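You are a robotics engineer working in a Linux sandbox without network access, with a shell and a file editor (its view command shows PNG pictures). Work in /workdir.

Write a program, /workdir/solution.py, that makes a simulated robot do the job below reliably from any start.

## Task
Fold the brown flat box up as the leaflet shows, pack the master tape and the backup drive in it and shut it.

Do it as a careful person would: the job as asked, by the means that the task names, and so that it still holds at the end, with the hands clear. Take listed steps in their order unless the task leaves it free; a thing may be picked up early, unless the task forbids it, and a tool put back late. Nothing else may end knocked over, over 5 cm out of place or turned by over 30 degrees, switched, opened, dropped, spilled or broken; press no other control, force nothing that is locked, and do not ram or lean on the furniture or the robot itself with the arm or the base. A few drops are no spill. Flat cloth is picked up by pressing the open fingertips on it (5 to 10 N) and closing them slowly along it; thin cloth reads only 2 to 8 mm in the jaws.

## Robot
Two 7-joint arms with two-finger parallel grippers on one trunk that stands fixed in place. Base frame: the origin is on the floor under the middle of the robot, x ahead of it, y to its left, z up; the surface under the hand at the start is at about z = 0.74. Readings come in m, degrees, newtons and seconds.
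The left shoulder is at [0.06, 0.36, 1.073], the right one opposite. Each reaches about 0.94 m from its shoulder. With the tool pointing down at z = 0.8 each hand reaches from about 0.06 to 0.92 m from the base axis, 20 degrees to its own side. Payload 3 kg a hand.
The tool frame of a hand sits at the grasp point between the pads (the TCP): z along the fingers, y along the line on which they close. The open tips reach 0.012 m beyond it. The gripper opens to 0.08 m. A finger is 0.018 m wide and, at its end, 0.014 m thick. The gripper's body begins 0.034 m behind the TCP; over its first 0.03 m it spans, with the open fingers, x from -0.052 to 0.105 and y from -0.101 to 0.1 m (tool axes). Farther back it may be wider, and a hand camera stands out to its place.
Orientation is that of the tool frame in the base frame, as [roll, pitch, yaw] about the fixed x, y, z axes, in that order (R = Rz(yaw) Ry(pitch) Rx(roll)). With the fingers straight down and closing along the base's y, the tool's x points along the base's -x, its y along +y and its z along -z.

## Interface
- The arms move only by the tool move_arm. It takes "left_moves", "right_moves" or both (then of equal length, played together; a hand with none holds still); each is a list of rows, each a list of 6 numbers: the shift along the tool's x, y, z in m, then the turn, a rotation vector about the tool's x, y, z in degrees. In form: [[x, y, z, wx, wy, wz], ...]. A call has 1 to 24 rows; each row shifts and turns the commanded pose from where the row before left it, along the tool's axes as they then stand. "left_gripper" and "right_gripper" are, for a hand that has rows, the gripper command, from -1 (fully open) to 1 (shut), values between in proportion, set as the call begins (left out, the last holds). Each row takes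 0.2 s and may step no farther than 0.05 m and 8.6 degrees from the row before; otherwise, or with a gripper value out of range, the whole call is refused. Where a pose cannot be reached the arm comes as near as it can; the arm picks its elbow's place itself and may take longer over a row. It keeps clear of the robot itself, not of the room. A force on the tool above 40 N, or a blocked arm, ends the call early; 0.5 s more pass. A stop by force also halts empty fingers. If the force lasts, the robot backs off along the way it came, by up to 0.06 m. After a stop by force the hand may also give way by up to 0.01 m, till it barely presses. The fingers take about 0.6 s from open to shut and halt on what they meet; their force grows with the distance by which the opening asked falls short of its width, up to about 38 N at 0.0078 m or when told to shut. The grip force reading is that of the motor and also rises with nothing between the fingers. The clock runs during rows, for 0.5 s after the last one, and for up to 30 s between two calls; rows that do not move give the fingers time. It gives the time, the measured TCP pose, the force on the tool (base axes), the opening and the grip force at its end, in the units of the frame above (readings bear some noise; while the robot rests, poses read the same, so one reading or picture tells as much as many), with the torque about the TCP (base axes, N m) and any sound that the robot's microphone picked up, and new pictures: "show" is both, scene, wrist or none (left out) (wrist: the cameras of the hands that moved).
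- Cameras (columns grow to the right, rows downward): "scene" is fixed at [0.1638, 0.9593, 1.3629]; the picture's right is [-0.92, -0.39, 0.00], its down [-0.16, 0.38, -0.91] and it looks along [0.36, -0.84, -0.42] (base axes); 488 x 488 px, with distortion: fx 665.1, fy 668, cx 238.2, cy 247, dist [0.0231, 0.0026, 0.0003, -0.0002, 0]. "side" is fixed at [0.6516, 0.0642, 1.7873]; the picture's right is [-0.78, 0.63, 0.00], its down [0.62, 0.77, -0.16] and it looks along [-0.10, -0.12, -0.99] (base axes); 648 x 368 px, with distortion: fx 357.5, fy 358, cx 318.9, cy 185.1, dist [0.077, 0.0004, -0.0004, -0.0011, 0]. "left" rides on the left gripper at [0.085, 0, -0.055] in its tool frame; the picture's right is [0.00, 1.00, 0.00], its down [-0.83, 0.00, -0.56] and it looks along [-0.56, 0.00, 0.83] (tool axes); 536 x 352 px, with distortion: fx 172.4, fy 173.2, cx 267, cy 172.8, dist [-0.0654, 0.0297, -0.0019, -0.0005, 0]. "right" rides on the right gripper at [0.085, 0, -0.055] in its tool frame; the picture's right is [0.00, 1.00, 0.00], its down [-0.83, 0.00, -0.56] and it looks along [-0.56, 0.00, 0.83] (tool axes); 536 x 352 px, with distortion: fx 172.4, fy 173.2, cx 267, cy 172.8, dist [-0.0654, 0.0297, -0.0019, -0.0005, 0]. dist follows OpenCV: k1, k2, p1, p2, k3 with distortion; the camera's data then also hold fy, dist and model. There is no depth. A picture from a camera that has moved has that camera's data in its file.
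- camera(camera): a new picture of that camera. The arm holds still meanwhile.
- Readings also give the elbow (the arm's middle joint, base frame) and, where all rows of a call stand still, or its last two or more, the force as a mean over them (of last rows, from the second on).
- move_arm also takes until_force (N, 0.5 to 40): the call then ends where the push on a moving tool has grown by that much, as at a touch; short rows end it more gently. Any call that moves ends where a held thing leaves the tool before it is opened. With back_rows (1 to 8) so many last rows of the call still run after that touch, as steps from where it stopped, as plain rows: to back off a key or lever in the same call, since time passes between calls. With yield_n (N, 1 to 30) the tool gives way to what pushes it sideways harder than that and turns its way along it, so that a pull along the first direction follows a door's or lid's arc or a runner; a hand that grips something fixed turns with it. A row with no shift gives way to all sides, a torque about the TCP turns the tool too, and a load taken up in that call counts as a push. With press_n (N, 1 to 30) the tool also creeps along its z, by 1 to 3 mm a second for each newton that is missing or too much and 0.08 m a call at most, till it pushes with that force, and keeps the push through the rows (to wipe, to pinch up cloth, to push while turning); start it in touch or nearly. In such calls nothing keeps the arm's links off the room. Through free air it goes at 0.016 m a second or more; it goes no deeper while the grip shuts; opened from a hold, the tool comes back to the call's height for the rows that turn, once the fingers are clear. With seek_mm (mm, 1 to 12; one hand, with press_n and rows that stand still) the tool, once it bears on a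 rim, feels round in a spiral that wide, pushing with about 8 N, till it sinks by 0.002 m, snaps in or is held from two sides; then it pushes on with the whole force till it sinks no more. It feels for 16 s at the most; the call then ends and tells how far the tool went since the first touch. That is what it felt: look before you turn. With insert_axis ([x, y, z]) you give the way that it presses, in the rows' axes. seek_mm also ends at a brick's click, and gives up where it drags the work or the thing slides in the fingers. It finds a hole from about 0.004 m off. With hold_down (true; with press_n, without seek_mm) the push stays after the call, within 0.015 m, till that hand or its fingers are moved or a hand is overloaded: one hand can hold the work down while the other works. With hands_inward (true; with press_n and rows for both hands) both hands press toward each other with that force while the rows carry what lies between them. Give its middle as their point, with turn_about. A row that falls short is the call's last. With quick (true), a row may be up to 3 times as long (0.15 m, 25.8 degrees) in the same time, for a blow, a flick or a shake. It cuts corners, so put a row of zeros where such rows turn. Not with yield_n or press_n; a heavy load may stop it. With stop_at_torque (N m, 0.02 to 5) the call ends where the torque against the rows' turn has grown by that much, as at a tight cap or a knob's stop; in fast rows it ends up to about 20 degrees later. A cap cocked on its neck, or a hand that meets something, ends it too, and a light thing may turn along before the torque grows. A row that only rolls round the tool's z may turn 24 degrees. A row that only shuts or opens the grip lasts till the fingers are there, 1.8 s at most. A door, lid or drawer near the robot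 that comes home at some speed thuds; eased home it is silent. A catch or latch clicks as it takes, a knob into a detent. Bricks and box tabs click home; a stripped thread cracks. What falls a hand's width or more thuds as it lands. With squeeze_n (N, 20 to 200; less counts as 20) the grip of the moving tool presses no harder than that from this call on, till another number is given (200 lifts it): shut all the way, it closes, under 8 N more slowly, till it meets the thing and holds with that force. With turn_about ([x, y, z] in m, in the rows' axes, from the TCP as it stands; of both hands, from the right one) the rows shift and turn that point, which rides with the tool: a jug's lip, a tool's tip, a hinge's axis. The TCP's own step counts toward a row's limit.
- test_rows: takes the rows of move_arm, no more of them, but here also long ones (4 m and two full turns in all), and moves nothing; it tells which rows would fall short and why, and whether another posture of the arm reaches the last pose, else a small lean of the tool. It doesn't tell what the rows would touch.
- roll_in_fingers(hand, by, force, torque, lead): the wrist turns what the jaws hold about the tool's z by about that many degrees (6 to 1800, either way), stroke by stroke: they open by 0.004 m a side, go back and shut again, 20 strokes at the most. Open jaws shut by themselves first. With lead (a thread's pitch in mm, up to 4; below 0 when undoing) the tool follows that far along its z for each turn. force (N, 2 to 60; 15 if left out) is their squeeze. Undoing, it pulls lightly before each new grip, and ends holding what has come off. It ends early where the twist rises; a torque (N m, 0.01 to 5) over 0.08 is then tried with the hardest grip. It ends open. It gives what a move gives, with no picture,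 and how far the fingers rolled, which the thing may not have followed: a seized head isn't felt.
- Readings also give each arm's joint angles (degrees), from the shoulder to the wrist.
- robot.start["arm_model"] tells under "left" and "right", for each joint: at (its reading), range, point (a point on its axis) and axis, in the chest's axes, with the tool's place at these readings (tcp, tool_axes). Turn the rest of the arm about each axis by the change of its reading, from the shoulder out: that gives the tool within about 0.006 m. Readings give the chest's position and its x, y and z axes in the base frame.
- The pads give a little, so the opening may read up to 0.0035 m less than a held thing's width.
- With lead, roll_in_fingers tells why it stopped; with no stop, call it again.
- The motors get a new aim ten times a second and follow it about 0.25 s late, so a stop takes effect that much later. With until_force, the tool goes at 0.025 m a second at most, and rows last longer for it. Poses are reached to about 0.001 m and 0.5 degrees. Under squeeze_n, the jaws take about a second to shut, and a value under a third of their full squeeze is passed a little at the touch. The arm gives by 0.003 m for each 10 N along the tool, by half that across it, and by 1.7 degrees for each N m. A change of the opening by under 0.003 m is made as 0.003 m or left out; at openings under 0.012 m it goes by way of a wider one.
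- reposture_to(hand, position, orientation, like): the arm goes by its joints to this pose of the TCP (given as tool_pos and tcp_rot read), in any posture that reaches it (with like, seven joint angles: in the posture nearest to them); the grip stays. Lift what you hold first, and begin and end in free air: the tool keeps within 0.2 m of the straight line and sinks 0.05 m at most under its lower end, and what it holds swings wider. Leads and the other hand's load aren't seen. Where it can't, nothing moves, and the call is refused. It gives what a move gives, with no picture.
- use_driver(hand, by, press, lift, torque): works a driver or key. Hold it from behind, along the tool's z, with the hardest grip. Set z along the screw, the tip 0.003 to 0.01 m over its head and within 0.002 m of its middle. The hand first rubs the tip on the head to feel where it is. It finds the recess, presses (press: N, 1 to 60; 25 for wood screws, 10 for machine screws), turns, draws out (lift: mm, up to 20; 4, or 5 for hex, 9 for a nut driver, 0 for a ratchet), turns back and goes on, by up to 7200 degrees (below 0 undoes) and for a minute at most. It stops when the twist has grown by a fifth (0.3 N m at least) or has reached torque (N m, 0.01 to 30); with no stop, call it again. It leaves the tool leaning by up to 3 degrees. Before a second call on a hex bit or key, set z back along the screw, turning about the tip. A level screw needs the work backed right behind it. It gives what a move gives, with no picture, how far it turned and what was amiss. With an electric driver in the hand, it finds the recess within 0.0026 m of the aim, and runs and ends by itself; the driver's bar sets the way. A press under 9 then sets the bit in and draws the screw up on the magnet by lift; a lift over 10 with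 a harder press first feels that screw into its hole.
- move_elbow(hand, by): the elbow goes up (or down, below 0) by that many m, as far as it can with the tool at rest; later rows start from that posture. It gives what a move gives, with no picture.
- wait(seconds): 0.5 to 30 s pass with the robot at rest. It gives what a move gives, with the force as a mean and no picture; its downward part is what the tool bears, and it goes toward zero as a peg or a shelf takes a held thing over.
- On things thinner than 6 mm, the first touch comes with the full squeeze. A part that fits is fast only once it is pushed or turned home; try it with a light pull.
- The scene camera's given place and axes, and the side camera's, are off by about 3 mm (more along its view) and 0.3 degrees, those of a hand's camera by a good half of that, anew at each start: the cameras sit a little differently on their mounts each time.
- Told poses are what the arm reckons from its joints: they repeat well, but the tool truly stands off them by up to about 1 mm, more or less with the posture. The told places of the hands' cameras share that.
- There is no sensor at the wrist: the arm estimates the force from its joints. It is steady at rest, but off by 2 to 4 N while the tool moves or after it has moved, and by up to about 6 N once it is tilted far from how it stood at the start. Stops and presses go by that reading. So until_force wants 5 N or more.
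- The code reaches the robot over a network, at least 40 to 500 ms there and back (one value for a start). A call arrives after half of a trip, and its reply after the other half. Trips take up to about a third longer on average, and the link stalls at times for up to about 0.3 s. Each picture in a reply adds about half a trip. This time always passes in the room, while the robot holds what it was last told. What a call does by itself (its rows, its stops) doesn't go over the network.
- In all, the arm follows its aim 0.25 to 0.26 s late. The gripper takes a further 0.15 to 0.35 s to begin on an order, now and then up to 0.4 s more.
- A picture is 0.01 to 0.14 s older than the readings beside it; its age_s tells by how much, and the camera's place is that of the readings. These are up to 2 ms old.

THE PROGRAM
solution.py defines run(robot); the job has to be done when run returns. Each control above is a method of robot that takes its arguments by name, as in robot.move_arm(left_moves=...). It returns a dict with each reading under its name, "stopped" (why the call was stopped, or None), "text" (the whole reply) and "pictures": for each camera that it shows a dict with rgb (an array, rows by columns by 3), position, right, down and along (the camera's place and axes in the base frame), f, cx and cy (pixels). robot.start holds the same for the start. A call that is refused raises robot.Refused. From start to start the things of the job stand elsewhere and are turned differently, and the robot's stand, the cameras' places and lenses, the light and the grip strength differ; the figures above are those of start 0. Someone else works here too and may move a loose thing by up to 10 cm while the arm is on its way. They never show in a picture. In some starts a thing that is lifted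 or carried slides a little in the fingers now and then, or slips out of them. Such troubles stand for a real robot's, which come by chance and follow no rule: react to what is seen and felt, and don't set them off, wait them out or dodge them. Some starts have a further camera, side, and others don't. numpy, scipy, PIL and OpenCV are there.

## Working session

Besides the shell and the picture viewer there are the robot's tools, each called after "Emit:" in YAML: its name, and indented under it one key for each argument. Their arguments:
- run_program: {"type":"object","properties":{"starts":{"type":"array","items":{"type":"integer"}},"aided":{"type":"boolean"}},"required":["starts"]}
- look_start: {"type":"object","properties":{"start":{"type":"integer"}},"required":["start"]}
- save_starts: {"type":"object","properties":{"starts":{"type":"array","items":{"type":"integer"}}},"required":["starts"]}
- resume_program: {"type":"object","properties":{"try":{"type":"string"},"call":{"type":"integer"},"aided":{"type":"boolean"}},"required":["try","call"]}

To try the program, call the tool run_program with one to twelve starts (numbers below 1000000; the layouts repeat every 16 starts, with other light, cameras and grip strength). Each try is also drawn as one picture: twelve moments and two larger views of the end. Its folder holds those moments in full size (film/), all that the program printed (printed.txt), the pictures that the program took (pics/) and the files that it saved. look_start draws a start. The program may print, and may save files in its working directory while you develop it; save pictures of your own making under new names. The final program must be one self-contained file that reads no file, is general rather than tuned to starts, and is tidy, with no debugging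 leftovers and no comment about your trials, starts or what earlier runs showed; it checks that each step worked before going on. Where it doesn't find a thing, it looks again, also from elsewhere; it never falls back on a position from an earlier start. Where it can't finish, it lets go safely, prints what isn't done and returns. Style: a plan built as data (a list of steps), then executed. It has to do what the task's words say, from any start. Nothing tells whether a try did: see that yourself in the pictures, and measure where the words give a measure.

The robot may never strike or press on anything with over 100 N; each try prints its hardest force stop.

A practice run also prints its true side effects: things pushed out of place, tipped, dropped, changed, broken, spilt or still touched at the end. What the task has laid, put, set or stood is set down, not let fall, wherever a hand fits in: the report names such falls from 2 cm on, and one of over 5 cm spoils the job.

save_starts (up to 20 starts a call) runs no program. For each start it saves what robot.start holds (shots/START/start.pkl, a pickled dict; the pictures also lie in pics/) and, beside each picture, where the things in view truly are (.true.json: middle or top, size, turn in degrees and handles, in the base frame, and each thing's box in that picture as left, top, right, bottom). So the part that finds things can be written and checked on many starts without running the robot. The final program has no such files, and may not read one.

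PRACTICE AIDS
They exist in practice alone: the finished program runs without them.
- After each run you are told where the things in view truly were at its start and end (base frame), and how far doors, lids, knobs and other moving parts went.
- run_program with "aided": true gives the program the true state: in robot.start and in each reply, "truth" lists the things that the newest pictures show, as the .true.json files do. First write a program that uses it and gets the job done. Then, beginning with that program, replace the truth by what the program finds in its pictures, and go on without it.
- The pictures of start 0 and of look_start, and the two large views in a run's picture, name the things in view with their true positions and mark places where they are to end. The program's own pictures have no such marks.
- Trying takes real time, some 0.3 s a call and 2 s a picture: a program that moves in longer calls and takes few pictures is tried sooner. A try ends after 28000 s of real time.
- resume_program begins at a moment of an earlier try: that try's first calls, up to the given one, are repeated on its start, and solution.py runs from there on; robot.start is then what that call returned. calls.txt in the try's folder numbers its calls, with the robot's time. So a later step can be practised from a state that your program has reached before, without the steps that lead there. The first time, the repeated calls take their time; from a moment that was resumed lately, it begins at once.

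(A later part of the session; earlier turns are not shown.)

Emit:
run_program:
  starts: [200,201,202,203,204,205,206,207,212,213,214,215]
  aided: false

```text
start 200: the program ran to its end; ended at 1065 s after 554 calls; force stops 0; side effects: none; picture: runs/123_start200/film.png
truly, at the start (base frame, m): brown flat box middle [0.581, -0.195, 0.741], turned -88.0 degrees; master tape middle [0.615, 0.003, 0.748], turned -29.0 degrees; brown flat box inside top [0.583, -0.195, 0.743], turned -88.0 degrees; backup drive middle [0.731, 0.043, 0.749], turned 87.0 degrees; brown flat box right side middle [0.585, -0.303, 0.741], turned to 0.0 degrees (shut 90.0, open 0.0); brown flat box right front ear middle [0.485, -0.306, 0.741], turned to -0.0 degrees (shut 90.0, open 0.0); brown strip knob middle [0.568, 0.176, 0.749], turned -80.0 degrees; yellow key cap middle [0.628, 0.176, 0.747], turned -78.0 degrees; brown flat box right back ear middle [0.682, -0.299, 0.741], turned to 0.0 degrees (shut 90.0, open 0.0); orange fader cap middle [0.568, 0.228, 0.748], turned -105.0 degrees; purple strip knob middle [0.508, 0.228, 0.749], turned -110.0 degrees; white strip knob middle [0.628, 0.228, 0.749], turned -65.0 degrees; brown flat box front wall middle [0.483, -0.198, 0.741], turned to -0.0 degrees (shut 90.0, open 0.0); leaflet middle [0.755, -0.558, 0.873], turned -99.0 degrees; brown flat box wall top middle [0.458, -0.198, 0.741], turned to -0.0 degrees (shut 90.0, open 0.0); red key cap middle [0.568, 0.28, 0.747], turned -78.0 degrees
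truly, at the end (base frame, m): brown flat box middle [0.503, -0.048, 0.741], turned -55.0 degrees; master tape middle [0.478, -0.013, 0.751], turned 35.0 degrees; brown flat box inside top [0.504, -0.047, 0.743], turned -55.0 degrees; backup drive middle [0.52, -0.072, 0.752], turned -145.0 degrees; brown strip knob middle [0.508, 0.28, 0.749], turned -125.0 degrees; channel strip plinth middle [0.563, 0.54, 0.782], turned -90.0 degrees; purple strip knob middle [0.508, 0.228, 0.749], turned -110.0 degrees; red key cap middle [0.568, 0.28, 0.747], turned -78.0 degrees; orange fader cap middle [0.568, 0.228, 0.748], turned -105.0 degrees; brown flat box right front ear middle [0.476, -0.138, 0.763], turned to 89.5 degrees (shut 90.0, open 0.0); green strip knob middle [0.628, 0.28, 0.749], turned -45.0 degrees; brown flat box wall top middle [0.442, -0.09, 0.785], turned to 81.8 degrees (shut 90.0, open 0.0)
truly, parts that move: brown flat box right side turns from 90 (shut) to 0 (open) degrees: 0 at the start, -0.1 to 161.5 on the way, 90.1 at the end; brown flat box right front ear turns from 90 (shut) to 0 (open) degrees: -0 at the start, -78.9 to 160.8 on the way, 89.5 at the end; brown flat box right back ear turns from 90 (shut) to 0 (open) degrees: 0 at the start, -78.9 to 162.6 on the way, 89.4 at the end; brown flat box front wall turns from 90 (shut) to 0 (open) degrees: -0 at the start, -0.3 to 90.7 on the way, 89.4 at the end; brown flat box wall top turns from 90 (shut) to 0 (open) degrees: -0 at the start, -0 to 84.4 on the way, 81.8 at the end; brown flat box inner wall turns from 90 (shut) to 0 (open) degrees: 0 at the start, 0 to 154.6 on the way, 97.2 at the end; brown flat box back wall turns from 90 (shut) to 0 (open) degrees: -0 at the start, -0.3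 to 90.6 on the way, 87.7 at the end; brown flat box right lid wing turns from 90 (shut) to 0 (open) degrees: 0 at the start, -0.1 to 172 on the way, 94.6 at the end
look over the table
choose where to fold
move the master tape out of the way
move the backup drive out of the way
feel the table with the right hand
feel the table with the left hand
calibrate the cameras
fold up the left side
fold up the right side
turn in the right front ear
turn in the right back ear
turn in the left front ear
turn in the left back ear
crease the inner wall
raise the front wall
lock the inner wall in its slots
fold up the flap
fold up the left wing
fold up the right wing
raise the back wall
pack the master tape
pack the backup drive
shut the lid
the box is packed and shut

start 201: the program ran to its end; ended at 1212 s after 629 calls; force stops 2, the hardest at 40 N; side effects: none; picture: runs/123_start201/film.png
truly, at the start (base frame, m): brown flat box middle [0.508, -0.149, 0.741], turned 153.0 degrees; master tape middle [0.33, 0.054, 0.748], turned -43.0 degrees; brown flat box inside top [0.507, -0.15, 0.743], turned 153.0 degrees; backup drive middle [0.626, 0.068, 0.749], turned 83.0 degrees; brown flat box lid middle [0.421, -0.319, 0.741], turned to 0.0 degrees (shut 90.0, open 0.0); brown flat box left lid wing middle [0.508, -0.366, 0.741], turned to 0.0 degrees (shut 90.0, open 0.0); brown flat box back wall middle [0.463, -0.236, 0.741], turned to -0.0 degrees (shut 90.0, open 0.0); brown flat box left back ear middle [0.56, -0.285, 0.741], turned to 0.0 degrees (shut 90.0, open 0.0); brown flat box lid flap middle [0.381, -0.398, 0.741], turned to 0.0 degrees (shut 90.0, open 0.0); brown flat box right lid wing middle [0.332, -0.277, 0.741], turned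 to 0.0 degrees (shut 90.0, open 0.0); green strip knob middle [0.528, 0.23, 0.749], turned -45.0 degrees; brown flat box right back ear middle [0.368, -0.187, 0.741], turned to 0.0 degrees (shut 90.0, open 0.0); brown flat box left side middle [0.604, -0.198, 0.741], turned to 0.0 degrees (shut 90.0, open 0.0); white strip knob middle [0.528, 0.178, 0.749], turned -65.0 degrees; yellow key cap middle [0.528, 0.126, 0.747], turned -78.0 degrees; red key cap middle [0.468, 0.23, 0.747], turned -78.0 degrees
truly, at the end (base frame, m): brown flat box middle [0.516, -0.107, 0.741], turned -34.0 degrees; master tape middle [0.483, -0.083, 0.751], turned -125.0 degrees; brown flat box inside top [0.517, -0.106, 0.743], turned -34.0 degrees; backup drive middle [0.543, -0.124, 0.752], turned -124.0 degrees; channel strip plinth middle [0.463, 0.49, 0.782], turned -90.0 degrees; channel strip hood middle [0.583, 0.49, 0.765], turned -90.0 degrees; brown strip knob middle [0.408, 0.23, 0.749], turned -125.0 degrees; red key cap middle [0.468, 0.23, 0.747], turned -78.0 degrees; brown flat box wall top middle [0.475, -0.168, 0.785], turned to 81.1 degrees (shut 90.0, open 0.0); green strip knob middle [0.528, 0.23, 0.749], turned -45.0 degrees; purple strip knob middle [0.408, 0.178, 0.749], turned -110.0 degrees; brown flat box right front ear middle [0.524, -0.201, 0.763], turned to 89.5 degrees (shut 90.0, open 0.0); brown flat box front wall middle [0.473, -0.171, 0.763], turned to 89.4 degrees (shut 90.0, open 0.0); brown flat box inner wall middle [0.477, -0.165, 0.764], turned to 97.9 degrees (shut 90.0, open 0.0); orange fader cap middle [0.468, 0.178, 0.748], turned -105.0 degrees; brown flat box lid flap middle [0.479, -0.161, 0.764], turned to 86.9 degrees (shut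 90.0, open 0.0)
truly, parts that move: brown flat box lid turns from 90 (shut) to 0 (open) degrees: 0 at the start, -0.1 to 92.9 on the way, 92.9 at the end; brown flat box left lid wing turns from 90 (shut) to 0 (open) degrees: 0 at the start, -0.1 to 172 on the way, 90.8 at the end; brown flat box back wall turns from 90 (shut) to 0 (open) degrees: -0 at the start, -0.7 to 90.6 on the way, 88.4 at the end; brown flat box left back ear turns from 90 (shut) to 0 (open) degrees: 0 at the start, -78.9 to 159.3 on the way, 89.4 at the end; brown flat box lid flap turns from 90 (shut) to 0 (open) degrees: 0 at the start, 0 to 113 on the way, 86.9 at the end; brown flat box right lid wing turns from 90 (shut) to 0 (open) degrees: 0 at the start, -0.1 to 172 on the way, 94.7 at the end; brown flat box right back ear turns from 90 (shut) to 0 (open) degrees: 0 at the start, -78.9 to 161.1 on the way, 89.4 at the end; brown flat box left side turns from 90 (shut) to 0 (open) degrees: 0 at the start, -0.1 to 161.7 on the way, 89.2 at the end
look over the table
choose where to fold
move the master tape out of the way
  a finger came down on something beside the master tape
move the master tape out of the way
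move the backup drive out of the way
feel the table with the right hand
feel the table with the left hand
calibrate the cameras
fold up the left side
fold up the right side
turn in the right front ear
turn in the right back ear
turn in the left front ear
turn in the left back ear
crease the inner wall
  the right hand stopped in row 2 (left hand): the force on the tool passed its limit at 40 N (the readings are from after the stop); the commanded pose is now the measured one
crease the inner wall
raise the front wall
lock the inner wall in its slots
fold up the flap
fold up the left wing
fold up the right wing
raise the back wall
pack the master tape
pack the backup drive
shut the lid
the box is packed and shut

start 202: the program ran to its end; ended at 1248 s after 578 calls; force stops 0; side effects: none; picture: runs/123_start202/film.png
truly, at the start (base frame, m): brown flat box middle [0.53, -0.04, 0.741], turned -106.0 degrees; master tape middle [0.394, 0.157, 0.748], turned 11.0 degrees; brown flat box inside top [0.531, -0.041, 0.743], turned -106.0 degrees; backup drive middle [0.562, 0.208, 0.749], turned 60.0 degrees; yellow key cap middle [0.528, 0.326, 0.747], turned -78.0 degrees; white strip knob middle [0.528, 0.378, 0.749], turned -65.0 degrees; brown flat box right back ear middle [0.594, -0.171, 0.741], turned to 0.0 degrees (shut 90.0, open 0.0); brown flat box right lid wing middle [0.689, -0.188, 0.741], turned to 0.0 degrees (shut 90.0, open 0.0); green strip knob middle [0.528, 0.43, 0.749], turned -45.0 degrees; brown flat box back wall middle [0.624, -0.067, 0.741], turned to -0.0 degrees (shut 90.0, open 0.0); brown strip knob middle [0.468, 0.326, 0.749], turned -80.0 degrees; brown flat box lid middle [0.713, -0.093, 0.741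], turned to 0.0 degrees (shut 90.0, open 0.0); orange fader cap middle [0.468, 0.378, 0.748], turned -105.0 degrees; brown flat box right side middle [0.5, -0.144, 0.741], turned to 0.0 degrees (shut 90.0, open 0.0); red key cap middle [0.468, 0.43, 0.747], turned -78.0 degrees; leaflet middle [0.63, -0.42, 0.873], turned -98.0 degrees
truly, at the end (base frame, m): brown flat box middle [0.479, 0.001, 0.741], turned -50.0 degrees; master tape middle [0.451, 0.031, 0.751], turned 40.0 degrees; brown flat box inside top [0.48, 0.002, 0.743], turned -50.0 degrees; backup drive middle [0.501, -0.022, 0.752], turned -140.0 degrees; brown strip knob middle [0.408, 0.43, 0.749], turned -125.0 degrees; purple strip knob middle [0.408, 0.378, 0.749], turned -110.0 degrees; red key cap middle [0.468, 0.43, 0.747], turned -78.0 degrees; orange fader cap middle [0.468, 0.378, 0.748], turned -105.0 degrees; leaflet middle [0.63, -0.42, 0.873], turned -98.0 degrees; brown strip knob middle [0.468, 0.326, 0.749], turned -80.0 degrees; green strip knob middle [0.528, 0.43, 0.749], turned -45.0 degrees; white strip knob middle [0.528, 0.378, 0.749], turned -65.0 degrees; yellow key cap middle [0.528, 0.326, 0.747], turned -78.0 degrees; channel strip plinth middle [0.463, 0.69, 0.782], turned -90.0 degrees
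truly, parts that move: brown flat box right back ear turns from 90 (shut) to 0 (open) degrees: 0 at the start, -78.9 to 160.1 on the way, 89.4 at the end; brown flat box right lid wing turns from 90 (shut) to 0 (open) degrees: 0 at the start, -0.1 to 172 on the way, 95.3 at the end; brown flat box back wall turns from 90 (shut) to 0 (open) degrees: -0 at the start, -0.3 to 90.6 on the way, 87.3 at the end; brown flat box lid turns from 90 (shut) to 0 (open) degrees: 0 at the start, -0.1 to 95.4 on the way, 95.4 at the end; brown flat box right side turns from 90 (shut) to 0 (open) degrees: 0 at the start, -0.1 to 161.7 on the way, 90.1 at the end; brown flat box lid flap turns from 90 (shut) to 0 (open) degrees: 0 at the start, 0 to 114.7 on the way, 84.2 at the end; brown flat box left lid wing turns from 90 (shut) to 0 (open) degrees: 0 at the start, 0 to 172 on the way, 90.2 at the end; brown flat box left back ear turns from 90 (shut) to 0 (open) degrees: 0 at the start, -78.9 to 161.3 on the way, 89.3 at the end
look over the table
choose where to fold
move the master tape out of the way
move the backup drive out of the way
feel the table with the right hand
feel the table with the left hand
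calibrate the cameras
fold up the left side
fold up the right side
turn in the right front ear
turn in the right back ear
turn in the left front ear
turn in the left back ear
crease the inner wall
raise the front wall
lock the inner wall in its slots
fold up the flap
fold up the left wing
fold up the right wing
raise the back wall
pack the master tape
pack the backup drive
shut the lid
the box is packed and shut

start 203: the program ran to its end; ended at 1220 s after 648 calls; force stops 2, the hardest at 40 N; side effects: none; picture: runs/123_start203/film.png
truly, at the start (base frame, m): brown flat box middle [0.541, -0.073, 0.741], turned -88.0 degrees; master tape middle [0.408, 0.219, 0.748], turned -4.0 degrees; brown flat box inside top [0.543, -0.073, 0.743], turned -88.0 degrees; backup drive middle [0.604, 0.164, 0.749], turned -24.0 degrees; brown flat box right back ear middle [0.642, -0.178, 0.741], turned to 0.0 degrees (shut 90.0, open 0.0); leaflet middle [0.657, -0.444, 0.873], turned -101.0 degrees; brown flat box right side middle [0.545, -0.181, 0.741], turned to 0.0 degrees (shut 90.0, open 0.0); white strip knob middle [0.578, 0.328, 0.749], turned -65.0 degrees; brown flat box right lid wing middle [0.739, -0.165, 0.741], turned to 0.0 degrees (shut 90.0, open 0.0); yellow key cap middle [0.578, 0.276, 0.747], turned -78.0 degrees; green strip knob middle [0.578, 0.38, 0.749], turned -45.0 degrees; orange fader cap middle [0.518, 0.328, 0.748], turned -105.0 degrees; brown strip knob middle [0.518, 0.276, 0.749], turned -80.0 degrees; red key cap middle [0.518, 0.38, 0.747], turned -78.0 degrees; brown flat box back wall middle [0.64, -0.07, 0.741], turned to -0.0 degrees (shut 90.0, open 0.0); purple strip knob middle [0.458,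 0.328, 0.749], turned -110.0 degrees
truly, at the end (base frame, m): brown flat box middle [0.493, -0.013, 0.741], turned -59.0 degrees; master tape middle [0.473, 0.024, 0.751], turned 31.0 degrees; brown flat box inside top [0.495, -0.013, 0.743], turned -59.0 degrees; backup drive middle [0.508, -0.041, 0.752], turned 31.0 degrees; brown strip knob middle [0.458, 0.38, 0.749], turned -125.0 degrees; purple strip knob middle [0.458, 0.328, 0.749], turned -110.0 degrees; red key cap middle [0.518, 0.38, 0.747], turned -78.0 degrees; orange fader cap middle [0.518, 0.328, 0.748], turned -105.0 degrees; leaflet middle [0.657, -0.444, 0.873], turned -101.0 degrees; brown strip knob middle [0.518, 0.276, 0.749], turned -80.0 degrees; green strip knob middle [0.578, 0.38, 0.749], turned -45.0 degrees; white strip knob middle [0.578, 0.328, 0.749], turned -65.0 degrees; channel strip plinth middle [0.513, 0.64, 0.782], turned -90.0 degrees; yellow key cap middle [0.578, 0.276, 0.747], turned -78.0 degrees
truly, parts that move: brown flat box right back ear turns from 90 (shut) to 0 (open) degrees: 0 at the start, -78.9 to 162.2 on the way, 89.4 at the end; brown flat box right side turns from 90 (shut) to 0 (open) degrees: 0 at the start, -0.1 to 161.8 on the way, 89.9 at the end; brown flat box right lid wing turns from 90 (shut) to 0 (open) degrees: 0 at the start, -0.1 to 172 on the way, 94.7 at the end; brown flat box back wall turns from 90 (shut) to 0 (open) degrees: -0 at the start, -0.5 to 90.6 on the way, 88.1 at the end; brown flat box lid turns from 90 (shut) to 0 (open) degrees: 0 at the start, -0.1 to 93.8 on the way, 93.8 at the end; brown flat box right front ear turns from 90 (shut) to 0 (open) degrees: -0 at the start, -78.9 to 162.4 on the way, 89.5 at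 the end; brown flat box inner wall turns from 90 (shut) to 0 (open) degrees: 0 at the start, 0 to 154.4 on the way, 98.8 at the end; brown flat box wall top turns from 90 (shut) to 0 (open) degrees: -0 at the start, -0 to 81.2 on the way, 80.1 at the end
look over the table
choose where to fold
move the master tape out of the way
  a finger came down on something beside the master tape
move the master tape out of the way
move the backup drive out of the way
feel the table with the right hand
feel the table with the left hand
calibrate the cameras
fold up the left side
  the left hand stopped in row 6 (left hand): the force on the tool passed its limit at 40 N (the readings are from after the stop); the commanded pose is now the measured one
fold up the left side
fold up the right side
  the right hand stopped in row 6 (right hand): the force on the tool passed its limit at 40 N (the readings are from after the stop); the commanded pose is now the measured one
fold up the right side
turn in the right front ear
turn in the right back ear
turn in the left front ear
turn in the left back ear
crease the inner wall
raise the front wall
lock the inner wall in its slots
fold up the flap
fold up the left wing
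fold up the right wing
raise the back wall
pack the master tape
pack the backup drive
shut the lid
the box is packed and shut

start 204: the program ran to its end; ended at 1476 s after 662 calls; force stops 2, the hardest at 40 N; side effects: none; picture: runs/123_start204/film.png
truly, at the start (base frame, m): brown flat box middle [0.426, -0.099, 0.741], turned -68.0 degrees; master tape middle [0.457, 0.114, 0.748], turned -167.0 degrees; brown flat box inside top [0.427, -0.098, 0.743], turned -68.0 degrees; backup drive middle [0.639, 0.13, 0.749], turned 164.0 degrees; white strip knob middle [0.528, 0.228, 0.749], turned -65.0 degrees; yellow key cap middle [0.528, 0.176, 0.747], turned -78.0 degrees; green strip knob middle [0.528, 0.28, 0.749], turned -45.0 degrees; orange fader cap middle [0.468, 0.228, 0.748], turned -105.0 degrees; brown strip knob middle [0.468, 0.176, 0.749], turned -80.0 degrees; brown flat box right back ear middle [0.557, -0.162, 0.741], turned to 0.0 degrees (shut 90.0, open 0.0); red key cap middle [0.468, 0.28, 0.747], turned -78.0 degrees; brown flat box right lid wing middle [0.643, -0.116, 0.741], turned to 0.0 degrees (shut 90.0, open 0.0); purple strip knob middle [0.408, 0.228, 0.749], turned -110.0 degrees; brown strip knob middle [0.408, 0.28, 0.749], turned -125.0 degrees; brown flat box right side middle [0.467, -0.199, 0.741], turned to 0.0 degrees (shut 90.0, open 0.0); brown flat box left lid wing middle [0.568, 0.066, 0.741], turned to 0.0 degrees (shut 90.0, open 0.0)
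truly, at the end (base frame, m): brown flat box middle [0.505, -0.035, 0.741], turned -45.0 degrees; master tape middle [0.476, -0.004, 0.751], turned -135.0 degrees; brown flat box inside top [0.506, -0.034, 0.743], turned -45.0 degrees; backup drive middle [0.537, -0.066, 0.752], turned -135.0 degrees; channel strip plinth middle [0.463, 0.54, 0.782], turned -90.0 degrees; brown strip knob middle [0.408, 0.28, 0.749], turned -125.0 degrees; red key cap middle [0.468, 0.28, 0.747], turned -78.0 degrees; purple strip knob middle [0.408, 0.228, 0.749], turned -110.0 degrees; channel strip hood middle [0.583, 0.54, 0.765], turned -90.0 degrees; green strip knob middle [0.528, 0.28, 0.749], turned -45.0 degrees; orange fader cap middle [0.468, 0.228, 0.748], turned -105.0 degrees; white strip knob middle [0.528, 0.228, 0.749], turned -65.0 degrees; leaflet middle [0.672, -0.567, 0.873], turned -108.0 degrees; brown strip knob middle [0.468, 0.176, 0.749], turned -80.0 degrees; yellow key cap middle [0.528, 0.176, 0.747], turned -78.0 degrees; brown flat box right front ear middle [0.495, -0.129, 0.763], turned to 89.5 degrees (shut 90.0, open 0.0)
truly, parts that move: brown flat box right back ear turns from 90 (shut) to 0 (open) degrees: 0 at the start, -78.9 to 160.3 on the way, 89.5 at the end; brown flat box right lid wing turns from 90 (shut) to 0 (open) degrees: 0 at the start, -0.1 to 172 on the way, 95.9 at the end; brown flat box right side turns from 90 (shut) to 0 (open) degrees: 0 at the start, -0.1 to 161.6 on the way, 89.6 at the end; brown flat box left lid wing turns from 90 (shut) to 0 (open) degrees: 0 at the start, -0.1 to 172 on the way, 90.9 at the end; brown flat box back wall turns from 90 (shut) to 0 (open) degrees: -0 at the start, -0.2 to 90.6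 on the way, 90 at the end; brown flat box right front ear turns from 90 (shut) to 0 (open) degrees: -0 at the start, -78.9 to 160.1 on the way, 89.5 at the end; brown flat box wall top turns from 90 (shut) to 0 (open) degrees: -0 at the start, -0 to 80.2 on the way, 78.6 at the end; brown flat box front wall turns from 90 (shut) to 0 (open) degrees: -0 at the start, -0.3 to 90.8 on the way, 89.4 at the end
look over the table
choose where to fold
move the master tape out of the way
move the backup drive out of the way
feel the table with the right hand
feel the table with the left hand
calibrate the cameras
fold up the left side
fold up the right side
turn in the right front ear
turn in the right back ear
turn in the left front ear
turn in the left back ear
crease the inner wall
raise the front wall
lock the inner wall in its slots
  the right hand stopped in row 2 (left hand): the force on the tool passed its limit at 40 N (the readings are from after the stop); the commanded pose is now the measured one
lock the inner wall in its slots
  the right hand stopped in row 3 (right hand): the force on the tool passed its limit at 40 N (the readings are from after the stop); the commanded pose is now the measured one
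lock the inner wall in its slots
fold up the flap
fold up the left wing
fold up the right wing
raise the back wall
raise the back wall
pack the master tape
pack the backup drive
shut the lid
the box is packed and shut

start 205: the program ran to its end; ended at 1328 s after 588 calls; force stops 1, the hardest at 40 N; side effects: none; picture: runs/123_start205/film.png
truly, at the start (base frame, m): brown flat box middle [0.485, -0.162, 0.741], turned -105.0 degrees; master tape middle [0.49, 0.045, 0.748], turned 116.0 degrees; brown flat box inside top [0.487, -0.163, 0.743], turned -105.0 degrees; backup drive middle [0.63, 0.005, 0.749], turned -174.0 degrees; brown strip knob middle [0.518, 0.126, 0.749], turned -80.0 degrees; orange fader cap middle [0.518, 0.178, 0.748], turned -105.0 degrees; yellow key cap middle [0.578, 0.126, 0.747], turned -78.0 degrees; white strip knob middle [0.578, 0.178, 0.749], turned -65.0 degrees; purple strip knob middle [0.458, 0.178, 0.749], turned -110.0 degrees; red key cap middle [0.518, 0.23, 0.747], turned -78.0 degrees; leaflet middle [0.677, -0.616, 0.873], turned -104.0 degrees; green strip knob middle [0.578, 0.23, 0.749], turned -45.0 degrees; brown strip knob middle [0.458, 0.23, 0.749], turned -125.0 degrees; brown flat box right back ear middle [0.551, -0.292, 0.741], turned to 0.0 degrees (shut 90.0, open 0.0); brown flat box right lid wing middle [0.647, -0.308, 0.741], turned to 0.0 degrees (shut 90.0, open 0.0); brown flat box right side middle [0.457, -0.267, 0.741], turned to 0.0 degrees (shut 90.0, open 0.0)
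truly, at the end (base frame, m): brown flat box middle [0.527, -0.072, 0.741], turned -50.0 degrees; master tape middle [0.5, -0.039, 0.751], turned 39.0 degrees; brown flat box inside top [0.528, -0.071, 0.743], turned -50.0 degrees; backup drive middle [0.547, -0.099, 0.752], turned 41.0 degrees; channel strip plinth middle [0.513, 0.49, 0.782], turned -90.0 degrees; brown strip knob middle [0.458, 0.23, 0.749], turned -125.0 degrees; channel strip hood middle [0.633, 0.49, 0.765], turned -90.0 degrees; red key cap middle [0.518, 0.23, 0.747], turned -78.0 degrees; purple strip knob middle [0.458, 0.178, 0.749], turned -110.0 degrees; green strip knob middle [0.578, 0.23, 0.749], turned -45.0 degrees; brown flat box wall top middle [0.471, -0.119, 0.785], turned to 82.1 degrees (shut 90.0, open 0.0); leaflet middle [0.677, -0.616, 0.873], turned -104.0 degrees; orange fader cap middle [0.518, 0.178, 0.748], turned -105.0 degrees; brown flat box front wall middle [0.468, -0.121, 0.763], turned to 89.4 degrees (shut 90.0, open 0.0); brown flat box inner wall middle [0.474, -0.117, 0.764], turned to 96.9 degrees (shut 90.0, open 0.0)
truly, parts that move: brown flat box right back ear turns from 90 (shut) to 0 (open) degrees: 0 at the start, -78.9 to 159 on the way, 89.4 at the end; brown flat box right lid wing turns from 90 (shut) to 0 (open) degrees: 0 at the start, -0.1 to 172 on the way, 95.7 at the end; brown flat box right side turns from 90 (shut) to 0 (open) degrees: 0 at the start, -0.1 to 161.8 on the way, 89.8 at the end; brown flat box back wall turns from 90 (shut) to 0 (open) degrees: -0 at the start, -0.3 to 90.6 on the way, 88.2 at the end; brown flat box lid turns from 90 (shut) to 0 (open) degrees: 0 at the start, -0.1 to 92.5 on the way, 92.5 at the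 end; brown flat box right front ear turns from 90 (shut) to 0 (open) degrees: -0 at the start, -78.9 to 159.9 on the way, 89.5 at the end; brown flat box wall top turns from 90 (shut) to 0 (open) degrees: -0 at the start, -0 to 84.5 on the way, 82.1 at the end; brown flat box front wall turns from 90 (shut) to 0 (open) degrees: -0 at the start, -0.3 to 90.7 on the way, 89.4 at the end
look over the table
choose where to fold
move the master tape out of the way
move the backup drive out of the way
  the backup drive slipped out
move the backup drive out of the way
feel the table with the right hand
feel the table with the left hand
calibrate the cameras
fold up the left side
fold up the right side
  the right hand stopped in row 6 (right hand): the force on the tool passed its limit at 40 N (the readings are from after the stop); the commanded pose is now the measured one
fold up the right side
turn in the right front ear
turn in the right back ear
turn in the left front ear
turn in the left back ear
crease the inner wall
raise the front wall
lock the inner wall in its slots
fold up the flap
fold up the left wing
fold up the right wing
raise the back wall
pack the master tape
pack the backup drive
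shut the lid
the box is packed and shut

start 206: the program ran to its end; ended at 1647 s after 794 calls; force stops 5, the hardest at 48 N; side effects: none; picture: runs/123_start206/film.png
truly, at the start (base frame, m): brown flat box middle [0.599, -0.245, 0.741], turned -76.0 degrees; master tape middle [0.457, -0.038, 0.748], turned 150.0 degrees; brown flat box inside top [0.601, -0.245, 0.743], turned -76.0 degrees; backup drive middle [0.657, 0.011, 0.749], turned 121.0 degrees; brown strip knob middle [0.568, 0.126, 0.749], turned -80.0 degrees; brown flat box inner wall middle [0.456, -0.282, 0.741], turned to 0.0 degrees (shut 90.0, open 0.0); brown flat box wall top middle [0.48, -0.276, 0.741], turned to -0.0 degrees (shut 90.0, open 0.0); purple strip knob middle [0.508, 0.178, 0.749], turned -110.0 degrees; brown flat box front wall middle [0.504, -0.269, 0.741], turned to -0.0 degrees (shut 90.0, open 0.0); brown flat box right front ear middle [0.529, -0.375, 0.741], turned to -0.0 degrees (shut 90.0, open 0.0); orange fader cap middle [0.568, 0.178, 0.748], turned -105.0 degrees; yellow key cap middle [0.628, 0.126, 0.747], turned -78.0 degrees; brown strip knob middle [0.508, 0.23, 0.749], turned -125.0 degrees; white strip knob middle [0.628, 0.178, 0.749], turned -65.0 degrees; brown flat box left front ear middle [0.476, -0.165, 0.741], turned to -0.0 degrees (shut 90.0, open 0.0); red key cap middle [0.568, 0.23, 0.747], turned -78.0 degrees
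truly, at the end (base frame, m): brown flat box middle [0.54, -0.121, 0.741], turned -45.0 degrees; master tape middle [0.509, -0.091, 0.751], turned -135.0 degrees; brown flat box inside top [0.541, -0.119, 0.743], turned -45.0 degrees; backup drive middle [0.561, -0.143, 0.752], turned -135.0 degrees; channel strip plinth middle [0.563, 0.49, 0.782], turned -90.0 degrees; brown flat box wall top middle [0.488, -0.173, 0.785], turned to 82.1 degrees (shut 90.0, open 0.0); brown strip knob middle [0.508, 0.23, 0.749], turned -125.0 degrees; brown flat box right front ear middle [0.53, -0.215, 0.763], turned to 89.5 degrees (shut 90.0, open 0.0); brown flat box front wall middle [0.486, -0.175, 0.763], turned to 89.4 degrees (shut 90.0, open 0.0); brown flat box inner wall middle [0.491, -0.17, 0.764], turned to 96.9 degrees (shut 90.0, open 0.0); brown flat box lid flap middle [0.494, -0.167, 0.762], turned to 85.4 degrees (shut 90.0, open 0.0); red key cap middle [0.568, 0.23, 0.747], turned -78.0 degrees; purple strip knob middle [0.508, 0.178, 0.749], turned -110.0 degrees; brown flat box left front ear middle [0.446, -0.131, 0.763], turned to 89.5 degrees (shut 90.0, open 0.0); channel strip hood middle [0.683, 0.49, 0.765], turned -90.0 degrees
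truly, parts that move: brown flat box inner wall turns from 90 (shut) to 0 (open) degrees: 0 at the start, 0 to 137.6 on the way, 96.9 at the end; brown flat box wall top turns from 90 (shut) to 0 (open) degrees: -0 at the start, -1.2 to 84.6 on the way, 82.1 at the end; brown flat box front wall turns from 90 (shut) to 0 (open) degrees: -0 at the start, -0.3 to 90.8 on the way, 89.4 at the end; brown flat box right front ear turns from 90 (shut) to 0 (open) degrees: -0 at the start, -78.9 to 160 on the way, 89.5 at the end; brown flat box left front ear turns from 90 (shut) to 0 (open) degrees: -0 at the start, -78.9 to 161 on the way, 89.5 at the end; brown flat box right side turns from 90 (shut) to 0 (open) degrees: 0 at the start, -0.1 to 161.5 on the way, 89.9 at the end; brown flat box left side turns from 90 (shut) to 0 (open) degrees: 0 at the start, -0.1 to 161.7 on the way, 89.4 at the end; brown flat box back wall turns from 90 (shut) to 0 (open) degrees: -0 at the start, -0.7 to 90.6 on the way, 87.7 at the end
look over the table
choose where to fold
move the master tape out of the way
move the backup drive out of the way
  the backup drive slipped out
move the backup drive out of the way
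feel the table with the right hand
feel the table with the left hand
calibrate the cameras
fold up the left side
fold up the right side
turn in the right front ear
turn in the right back ear
turn in the left front ear
turn in the left back ear
crease the inner wall
  the right hand stopped in row 20 (right hand): the force on the tool passed its limit at 40 N (the readings are from after the stop); the commanded pose is now the measured one
raise the front wall
lock the inner wall in its slots
  the right hand stopped in row 3 (right hand): the force on the tool passed its limit at 48 N (the readings are from after the stop); the commanded pose is now the measured one
lock the inner wall in its slots
  the right hand stopped in row 4 (right hand): the force on the tool passed its limit at 48 N (the readings are from after the stop); the commanded pose is now the measured one
lock the inner wall in its slots
  the right hand stopped in row 4 (right hand): the force on the tool passed its limit at 48 N (the readings are from after the stop); the commanded pose is now the measured one
lock the inner wall in its slots
  the right hand stopped in row 4 (right hand): the force on the tool passed its limit at 46 N (the readings are from after the stop); the commanded pose is now the measured one
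lock the inner wall in its slots
fold up the flap
fold up the left wing
fold up the right wing
raise the back wall
pack the master tape
pack the backup drive
shut the lid
the box is packed and shut

start 207: the program ran to its end; ended at 1117 s after 568 calls; force stops 1, the hardest at 40 N; side effects: none; picture: runs/123_start207/film.png
truly, at the start (base frame, m): brown flat box middle [0.522, -0.026, 0.741], turned -107.0 degrees; master tape middle [0.433, 0.242, 0.748], turned -119.0 degrees; brown flat box inside top [0.524, -0.027, 0.743], turned -107.0 degrees; backup drive middle [0.608, 0.198, 0.749], turned 93.0 degrees; brown flat box back wall middle [0.616, -0.056, 0.741], turned to -0.0 degrees (shut 90.0, open 0.0); brown flat box right back ear middle [0.584, -0.158, 0.741], turned to 0.0 degrees (shut 90.0, open 0.0); brown flat box right lid wing middle [0.679, -0.178, 0.741], turned to 0.0 degrees (shut 90.0, open 0.0); brown flat box lid middle [0.705, -0.083, 0.741], turned to 0.0 degrees (shut 90.0, open 0.0); brown flat box right side middle [0.49, -0.13, 0.741], turned to 0.0 degrees (shut 90.0, open 0.0); brown flat box lid flap middle [0.79, -0.109, 0.741], turned to 0.0 degrees (shut 90.0, open 0.0); brown strip knob middle [0.518, 0.276, 0.749], turned -80.0 degrees; brown flat box left back ear middle [0.648, 0.048, 0.741], turned to 0.0 degrees (shut 90.0, open 0.0); white strip knob middle [0.578, 0.328, 0.749], turned -65.0 degrees; yellow key cap middle [0.578, 0.276, 0.747], turned -78.0 degrees; brown flat box left lid wing middle [0.737, 0.01, 0.741], turned to 0.0 degrees (shut 90.0, open 0.0); orange fader cap middle [0.518, 0.328, 0.748], turned -105.0 degrees
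truly, at the end (base frame, m): brown flat box middle [0.495, -0.023, 0.741], turned -60.0 degrees; master tape middle [0.473, 0.014, 0.751], turned 30.0 degrees; brown flat box inside top [0.497, -0.022, 0.743], turned -60.0 degrees; backup drive middle [0.513, -0.048, 0.752], turned -150.0 degrees; brown strip knob middle [0.458, 0.38, 0.749], turned -125.0 degrees; purple strip knob middle [0.458, 0.328, 0.749], turned -110.0 degrees; red key cap middle [0.518, 0.38, 0.747], turned -78.0 degrees; orange fader cap middle [0.518, 0.328, 0.748], turned -105.0 degrees; brown strip knob middle [0.518, 0.276, 0.749], turned -80.0 degrees; green strip knob middle [0.578, 0.38, 0.749], turned -45.0 degrees; white strip knob middle [0.578, 0.328, 0.749], turned -65.0 degrees; leaflet middle [0.699, -0.468, 0.873], turned -98.0 degrees; channel strip plinth middle [0.513, 0.64, 0.782], turned -90.0 degrees; yellow key cap middle [0.578, 0.276, 0.747], turned -78.0 degrees
truly, parts that move: brown flat box back wall turns from 90 (shut) to 0 (open) degrees: -0 at the start, -0.2 to 90.6 on the way, 87.5 at the end; brown flat box right back ear turns from 90 (shut) to 0 (open) degrees: 0 at the start, -78.9 to 161.6 on the way, 89.4 at the end; brown flat box right lid wing turns from 90 (shut) to 0 (open) degrees: 0 at the start, -0.1 to 172 on the way, 94.7 at the end; brown flat box lid turns from 90 (shut) to 0 (open) degrees: 0 at the start, -0.1 to 93.7 on the way, 93.7 at the end; brown flat box right side turns from 90 (shut) to 0 (open) degrees: 0 at the start, -0.1 to 161.8 on the way, 90.2 at the end; brown flat box lid flap turns from 90 (shut) to 0 (open) degrees: 0 at the start, 0 to 114.5 on the way, 86 at the end; brown flat box left back ear turns from 90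 (shut) to 0 (open) degrees: 0 at the start, -78.8 to 158.1 on the way, 89.3 at the end; brown flat box left lid wing turns from 90 (shut) to 0 (open) degrees: 0 at the start, -0.1 to 172 on the way, 90.8 at the end
look over the table
choose where to fold
move the master tape out of the way
move the backup drive out of the way
feel the table with the right hand
feel the table with the left hand
calibrate the cameras
fold up the left side
fold up the right side
turn in the right front ear
turn in the right back ear
turn in the left front ear
turn in the left back ear
crease the inner wall
  the right hand stopped in row 3 (left hand): the force on the tool passed its limit at 40 N (the readings are from after the stop); the commanded pose is now the measured one
crease the inner wall
raise the front wall
lock the inner wall in its slots
fold up the flap
fold up the left wing
fold up the right wing
raise the back wall
pack the master tape
pack the backup drive
shut the lid
the box is packed and shut

start 212: the program ran to its end; ended at 1358 s after 661 calls; force stops 2, the hardest at 40 N; side effects: none; picture: runs/123_start212/film.png
truly, at the start (base frame, m): brown flat box middle [0.399, -0.129, 0.741], turned -87.0 degrees; master tape middle [0.345, 0.124, 0.748], turned 133.0 degrees; brown flat box inside top [0.401, -0.129, 0.743], turned -87.0 degrees; backup drive middle [0.634, 0.172, 0.749], turned -158.0 degrees; white strip knob middle [0.528, 0.278, 0.749], turned -65.0 degrees; yellow key cap middle [0.528, 0.226, 0.747], turned -78.0 degrees; leaflet middle [0.58, -0.523, 0.873], turned -106.0 degrees; green strip knob middle [0.528, 0.33, 0.749], turned -45.0 degrees; brown strip knob middle [0.468, 0.226, 0.749], turned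 -80.0 degrees; orange fader cap middle [0.468, 0.278, 0.748], turned -105.0 degrees; red key cap middle [0.468, 0.33, 0.747], turned -78.0 degrees; purple strip knob middle [0.408, 0.278, 0.749], turned -110.0 degrees; brown flat box right back ear middle [0.503, -0.231, 0.741], turned to 0.0 degrees (shut 90.0, open 0.0); brown flat box right lid wing middle [0.598, -0.216, 0.741], turned to 0.0 degrees (shut 90.0, open 0.0); brown strip knob middle [0.408, 0.33, 0.749], turned -125.0 degrees; brown flat box right side middle [0.405, -0.237, 0.741], turned to 0.0 degrees (shut 90.0, open 0.0)
truly, at the end (base frame, m): brown flat box middle [0.48, 0.001, 0.741], turned -49.0 degrees; master tape middle [0.451, 0.033, 0.751], turned -140.0 degrees; brown flat box inside top [0.482, 0.002, 0.743], turned -49.0 degrees; backup drive middle [0.512, -0.033, 0.752], turned 41.0 degrees; leaflet middle [0.58, -0.523, 0.873], turned -106.0 degrees; brown strip knob middle [0.408, 0.33, 0.749], turned -125.0 degrees; red key cap middle [0.468, 0.33, 0.747], turned -78.0 degrees; purple strip knob middle [0.408, 0.278, 0.749], turned -110.0 degrees; orange fader cap middle [0.468, 0.278, 0.748], turned -105.0 degrees; green strip knob middle [0.528, 0.33, 0.749], turned -45.0 degrees; channel strip plinth middle [0.463, 0.59, 0.782], turned -90.0 degrees; white strip knob middle [0.528, 0.278, 0.749], turned -65.0 degrees; brown strip knob middle [0.468, 0.226, 0.749], turned -80.0 degrees; channel strip hood middle [0.583, 0.59, 0.765], turned -90.0 degrees; yellow key cap middle [0.528, 0.226, 0.747], turned -78.0 degrees
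truly, parts that move: brown flat box right back ear turns from 90 (shut) to 0 (open) degrees: 0 at the start, -78.9 to 160.2 on the way, 89.5 at the end; brown flat box right lid wing turns from 90 (shut) to 0 (open) degrees: 0 at the start, -0.1 to 172 on the way, 95.4 at the end; brown flat box right side turns from 90 (shut) to 0 (open) degrees: 0 at the start, -0.1 to 161.6 on the way, 89.7 at the end; brown flat box lid turns from 90 (shut) to 0 (open) degrees: 0 at the start, -0.2 to 91.7 on the way, 91.7 at the end; brown flat box back wall turns from 90 (shut) to 0 (open) degrees: -0 at the start, -0.6 to 90.6 on the way, 88.7 at the end; brown flat box right front ear turns from 90 (shut) to 0 (open) degrees: -0 at the start, -78.9 to 160.5 on the way, 89.5 at the end; brown flat box front wall turns from 90 (shut) to 0 (open) degrees: -0 at the start, -0.3 to 90.7 on the way, 89.4 at the end; brown flat box wall top turns from 90 (shut) to 0 (open) degrees: -0 at the start, -0 to 81.7 on the way, 80.2 at the end
look over the table
choose where to fold
move the master tape out of the way
move the backup drive out of the way
feel the table with the right hand
feel the table with the left hand
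calibrate the cameras
fold up the left side
  the left hand stopped in row 6 (left hand): the force on the tool passed its limit at 40 N (the readings are from after the stop); the commanded pose is now the measured one
fold up the left side
  the left hand stopped in row 6 (left hand): the force on the tool passed its limit at 40 N (the readings are from after the stop); the commanded pose is now the measured one
fold up the left side
fold up the right side
turn in the right front ear
turn in the right back ear
turn in the left front ear
turn in the left back ear
crease the inner wall
raise the front wall
lock the inner wall in its slots
fold up the flap
fold up the left wing
fold up the right wing
raise the back wall
pack the master tape
  the master tape is not in the jaws
pack the master tape
pack the backup drive
shut the lid
the box is packed and shut

start 213: the program ran to its end; ended at 1133 s after 538 calls; force stops 0; side effects: none; picture: runs/123_start213/film.png
truly, at the start (base frame, m): brown flat box middle [0.532, -0.095, 0.741], turned -93.0 degrees; master tape middle [0.445, 0.182, 0.748], turned 120.0 degrees; brown flat box inside top [0.534, -0.095, 0.743], turned -93.0 degrees; backup drive middle [0.591, 0.129, 0.749], turned 99.0 degrees; brown flat box right side middle [0.528, -0.203, 0.741], turned to 0.0 degrees (shut 90.0, open 0.0); brown flat box right front ear middle [0.427, -0.198, 0.741], turned to -0.0 degrees (shut 90.0, open 0.0); brown flat box front wall middle [0.434, -0.09, 0.741], turned to -0.0 degrees (shut 90.0, open 0.0); brown flat box right back ear middle [0.625, -0.207, 0.741], turned to 0.0 degrees (shut 90.0, open 0.0); brown flat box wall top middle [0.409, -0.089, 0.741], turned to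 -0.0 degrees (shut 90.0, open 0.0); brown flat box inner wall middle [0.385, -0.088, 0.741], turned to 0.0 degrees (shut 90.0, open 0.0); brown flat box back wall middle [0.631, -0.099, 0.741], turned to -0.0 degrees (shut 90.0, open 0.0); yellow key cap middle [0.578, 0.276, 0.747], turned -78.0 degrees; white strip knob middle [0.578, 0.328, 0.749], turned -65.0 degrees; brown strip knob middle [0.518, 0.276, 0.749], turned -80.0 degrees; orange fader cap middle [0.518, 0.328, 0.748], turned -105.0 degrees; brown flat box left side middle [0.537, 0.013, 0.741], turned to 0.0 degrees (shut 90.0, open 0.0)
truly, at the end (base frame, m): brown flat box middle [0.507, 0.001, 0.741], turned -59.0 degrees; master tape middle [0.482, 0.036, 0.751], turned -149.0 degrees; brown flat box inside top [0.508, 0.001, 0.743], turned -59.0 degrees; backup drive middle [0.524, -0.025, 0.752], turned -150.0 degrees; brown strip knob middle [0.458, 0.38, 0.749], turned -125.0 degrees; purple strip knob middle [0.458, 0.328, 0.749], turned -110.0 degrees; red key cap middle [0.518, 0.38, 0.747], turned -78.0 degrees; orange fader cap middle [0.518, 0.328, 0.748], turned -105.0 degrees; brown strip knob middle [0.518, 0.276, 0.749], turned -80.0 degrees; green strip knob middle [0.578, 0.38, 0.749], turned -45.0 degrees; white strip knob middle [0.578, 0.328, 0.749], turned -65.0 degrees; channel strip plinth middle [0.513, 0.64, 0.782], turned -90.0 degrees; yellow key cap middle [0.578, 0.276, 0.747], turned -78.0 degrees; leaflet middle [0.726, -0.464, 0.873], turned -105.0 degrees
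truly, parts that move: brown flat box right side turns from 90 (shut) to 0 (open) degrees: 0 at the start, 0 to 161.8 on the way, 90.2 at the end; brown flat box right front ear turns from 90 (shut) to 0 (open) degrees: -0 at the start, -78.9 to 161.8 on the way, 89.6 at the end; brown flat box front wall turns from 90 (shut) to 0 (open) degrees: -0 at the start, -0.3 to 90.7 on the way, 89.4 at the end; brown flat box right back ear turns from 90 (shut) to 0 (open) degrees: 0 at the start, -78.8 to 161.9 on the way, 89.5 at the end; brown flat box wall top turns from 90 (shut) to 0 (open) degrees: -0 at the start, -0 to 84.2 on the way, 81.5 at the end; brown flat box inner wall turns from 90 (shut) to 0 (open) degrees: 0 at the start, 0 to 154.4 on the way, 97.4 at the end; brown flat box back wall turns from 90 (shut) to 0 (open) degrees: -0 at the start, -0.7 to 90.6 on the way, 88.9 at the end; brown flat box left side turns from 90 (shut) to 0 (open) degrees: 0 at the start, 0 to 161.7 on the way, 89.3 at the end
look over the table
choose where to fold
move the master tape out of the way
move the backup drive out of the way
feel the table with the right hand
feel the table with the left hand
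calibrate the cameras
fold up the left side
fold up the right side
turn in the right front ear
turn in the right back ear
turn in the left front ear
turn in the left back ear
crease the inner wall
raise the front wall
lock the inner wall in its slots
fold up the flap
fold up the left wing
fold up the right wing
raise the back wall
pack the master tape
pack the backup drive
shut the lid
the box is packed and shut

start 214: the program ran to its end; ended at 1182 s after 525 calls; force stops 0; side effects: none; picture: runs/123_start214/film.png
truly, at the start (base frame, m): brown flat box middle [0.502, -0.024, 0.741], turned -88.0 degrees; master tape middle [0.463, 0.205, 0.748], turned -174.0 degrees; brown flat box inside top [0.504, -0.024, 0.743], turned -88.0 degrees; backup drive middle [0.598, 0.251, 0.749], turned 88.0 degrees; yellow key cap middle [0.628, 0.326, 0.747], turned -78.0 degrees; brown flat box right back ear middle [0.603, -0.129, 0.741], turned to 0.0 degrees (shut 90.0, open 0.0); brown strip knob middle [0.568, 0.326, 0.749], turned -80.0 degrees; white strip knob middle [0.628, 0.378, 0.749], turned -65.0 degrees; orange fader cap middle [0.568, 0.378, 0.748], turned -105.0 degrees; leaflet middle [0.753, -0.423, 0.873], turned -101.0 degrees; brown flat box right lid wing middle [0.699, -0.117, 0.741], turned to 0.0 degrees (shut 90.0, open 0.0); green strip knob middle [0.628, 0.43, 0.749], turned -45.0 degrees; red key cap middle [0.568, 0.43, 0.747], turned -78.0 degrees; purple strip knob middle [0.508, 0.378, 0.749], turned -110.0 degrees; brown flat box right side middle [0.505, -0.132, 0.741], turned to 0.0 degrees (shut 90.0, open 0.0); brown strip knob middle [0.508, 0.43, 0.749], turned -125.0 degrees
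truly, at the end (base frame, m): brown flat box middle [0.509, -0.001, 0.741], turned -59.0 degrees; master tape middle [0.485, 0.032, 0.751], turned -149.0 degrees; brown flat box inside top [0.51, 0.0, 0.743], turned -59.0 degrees; backup drive middle [0.526, -0.029, 0.752], turned -149.0 degrees; brown strip knob middle [0.508, 0.43, 0.749], turned -125.0 degrees; purple strip knob middle [0.508, 0.378, 0.749], turned -110.0 degrees; red key cap middle [0.568, 0.43, 0.747], turned -78.0 degrees; orange fader cap middle [0.568, 0.378, 0.748], turned -105.0 degrees; brown strip knob middle [0.568, 0.326, 0.749], turned -80.0 degrees; green strip knob middle [0.628, 0.43, 0.749], turned -45.0 degrees; white strip knob middle [0.628, 0.378, 0.749], turned -65.0 degrees; yellow key cap middle [0.628, 0.326, 0.747], turned -78.0 degrees; leaflet middle [0.753, -0.423, 0.873], turned -101.0 degrees
truly, parts that move: brown flat box right back ear turns from 90 (shut) to 0 (open) degrees: 0 at the start, -78.9 to 160.4 on the way, 89.5 at the end; brown flat box right lid wing turns from 90 (shut) to 0 (open) degrees: 0 at the start, -0.1 to 172 on the way, 95.5 at the end; brown flat box right side turns from 90 (shut) to 0 (open) degrees: 0 at the start, -0.1 to 161.5 on the way, 90.1 at the end; brown flat box back wall turns from 90 (shut) to 0 (open) degrees: -0 at the start, -0.5 to 90.6 on the way, 89.4 at the end; brown flat box lid turns from 90 (shut) to 0 (open) degrees: 0 at the start, -0.2 to 92.3 on the way, 92.3 at the end; brown flat box right front ear turns from 90 (shut) to 0 (open) degrees: -0 at the start, -78.8 to 159.2 on the way, 89.6 at the end; brown flat box left front ear turns from 90 (shut) to 0 (open) degrees: -0 at the start, -78.9 to 158.8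 on the way, 89.6 at the end; brown flat box left side turns from 90 (shut) to 0 (open) degrees: 0 at the start, -0.1 to 161.4 on the way, 89.3 at the end
look over the table
choose where to fold
move the master tape out of the way
move the backup drive out of the way
feel the table with the right hand
feel the table with the left hand
calibrate the cameras
fold up the left side
fold up the right side
turn in the right front ear
turn in the right back ear
turn in the left front ear
turn in the left back ear
crease the inner wall
raise the front wall
lock the inner wall in its slots
fold up the flap
fold up the left wing
fold up the right wing
raise the back wall
pack the master tape
pack the backup drive
shut the lid
the box is packed and shut

start 215: the program ran to its end; ended at 1251 s after 571 calls; force stops 1, the hardest at 40 N; side effects: none; picture: runs/123_start215/film.png
truly, at the start (base frame, m): brown flat box middle [0.533, -0.047, 0.741], turned -93.0 degrees; master tape middle [0.555, 0.146, 0.748], turned -15.0 degrees; brown flat box inside top [0.535, -0.047, 0.743], turned -93.0 degrees; backup drive middle [0.78, 0.147, 0.749], turned -132.0 degrees; brown flat box right side middle [0.526, -0.155, 0.741], turned to 0.0 degrees (shut 90.0, open 0.0); brown flat box right back ear middle [0.624, -0.16, 0.741], turned to 0.0 degrees (shut 90.0, open 0.0); brown flat box right front ear middle [0.426, -0.149, 0.741], turned to -0.0 degrees (shut 90.0, open 0.0); brown flat box back wall middle [0.631, -0.053, 0.741], turned to -0.0 degrees (shut 90.0, open 0.0); brown flat box right lid wing middle [0.721, -0.156, 0.741], turned to 0.0 degrees (shut 90.0, open 0.0); brown flat box front wall middle [0.435, -0.041, 0.741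], turned to -0.0 degrees (shut 90.0, open 0.0); brown flat box wall top middle [0.41, -0.04, 0.741], turned to -0.0 degrees (shut 90.0, open 0.0); brown flat box inner wall middle [0.385, -0.038, 0.741], turned to 0.0 degrees (shut 90.0, open 0.0); purple strip knob middle [0.508, 0.328, 0.749], turned -110.0 degrees; brown flat box lid middle [0.724, -0.058, 0.741], turned to 0.0 degrees (shut 90.0, open 0.0); brown strip knob middle [0.568, 0.276, 0.749], turned -80.0 degrees; brown strip knob middle [0.508, 0.38, 0.749], turned -125.0 degrees
truly, at the end (base frame, m): brown flat box middle [0.507, 0.0, 0.741], turned -59.0 degrees; master tape middle [0.485, 0.036, 0.751], turned 30.0 degrees; brown flat box inside top [0.508, 0.0, 0.743], turned -59.0 degrees; backup drive middle [0.52, -0.028, 0.752], turned 30.0 degrees; brown strip knob middle [0.508, 0.38, 0.749], turned -125.0 degrees; purple strip knob middle [0.508, 0.328, 0.749], turned -110.0 degrees; red key cap middle [0.568, 0.38, 0.747], turned -78.0 degrees; orange fader cap middle [0.568, 0.328, 0.748], turned -105.0 degrees; brown strip knob middle [0.568, 0.276, 0.749], turned -80.0 degrees; green strip knob middle [0.628, 0.38, 0.749], turned -45.0 degrees; white strip knob middle [0.628, 0.328, 0.749], turned -65.0 degrees; channel strip plinth middle [0.563, 0.64, 0.782], turned -90.0 degrees; yellow key cap middle [0.628, 0.276, 0.747], turned -78.0 degrees
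truly, parts that move: brown flat box right side turns from 90 (shut) to 0 (open) degrees: 0 at the start, -0.1 to 161.6 on the way, 90 at the end; brown flat box right back ear turns from 90 (shut) to 0 (open) degrees: 0 at the start, -78.9 to 161.9 on the way, 89.4 at the end; brown flat box right front ear turns from 90 (shut) to 0 (open) degrees: -0 at the start, -78.9 to 162.4 on the way, 89.5 at the end; brown flat box back wall turns from 90 (shut) to 0 (open) degrees: -0 at the start, -0.4 to 90.6 on the way, 88.4 at the end; brown flat box right lid wing turns from 90 (shut) to 0 (open) degrees: 0 at the start, -0.1 to 172 on the way, 95.6 at the end; brown flat box front wall turns from 90 (shut) to 0 (open) degrees: -0 at the start, -0.3 to 90.7 on the way, 89.4 at the end; brown flat box wall top turns from 90 (shut) to 0 (open) degrees: -0 at the start, -0 to 84 on the way, 81.4 at the end; brown flat box inner wall turns from 90 (shut) to 0 (open) degrees: 0 at the start, 0 to 154.5 on the way, 97.6 at the end
look over the table
choose where to fold
move the master tape out of the way
move the backup drive out of the way
feel the table with the right hand
feel the table with the left hand
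calibrate the cameras
fold up the left side
fold up the right side
  the right hand stopped in row 6 (right hand): the force on the tool passed its limit at 40 N (the readings are from after the stop); the commanded pose is now the measured one
fold up the right side
turn in the right front ear
turn in the right back ear
turn in the left front ear
turn in the left back ear
crease the inner wall
raise the front wall
lock the inner wall in its slots
fold up the flap
fold up the left wing
fold up the right wing
raise the back wall
pack the master tape
pack the backup drive
shut the lid
the box is packed and shut
```

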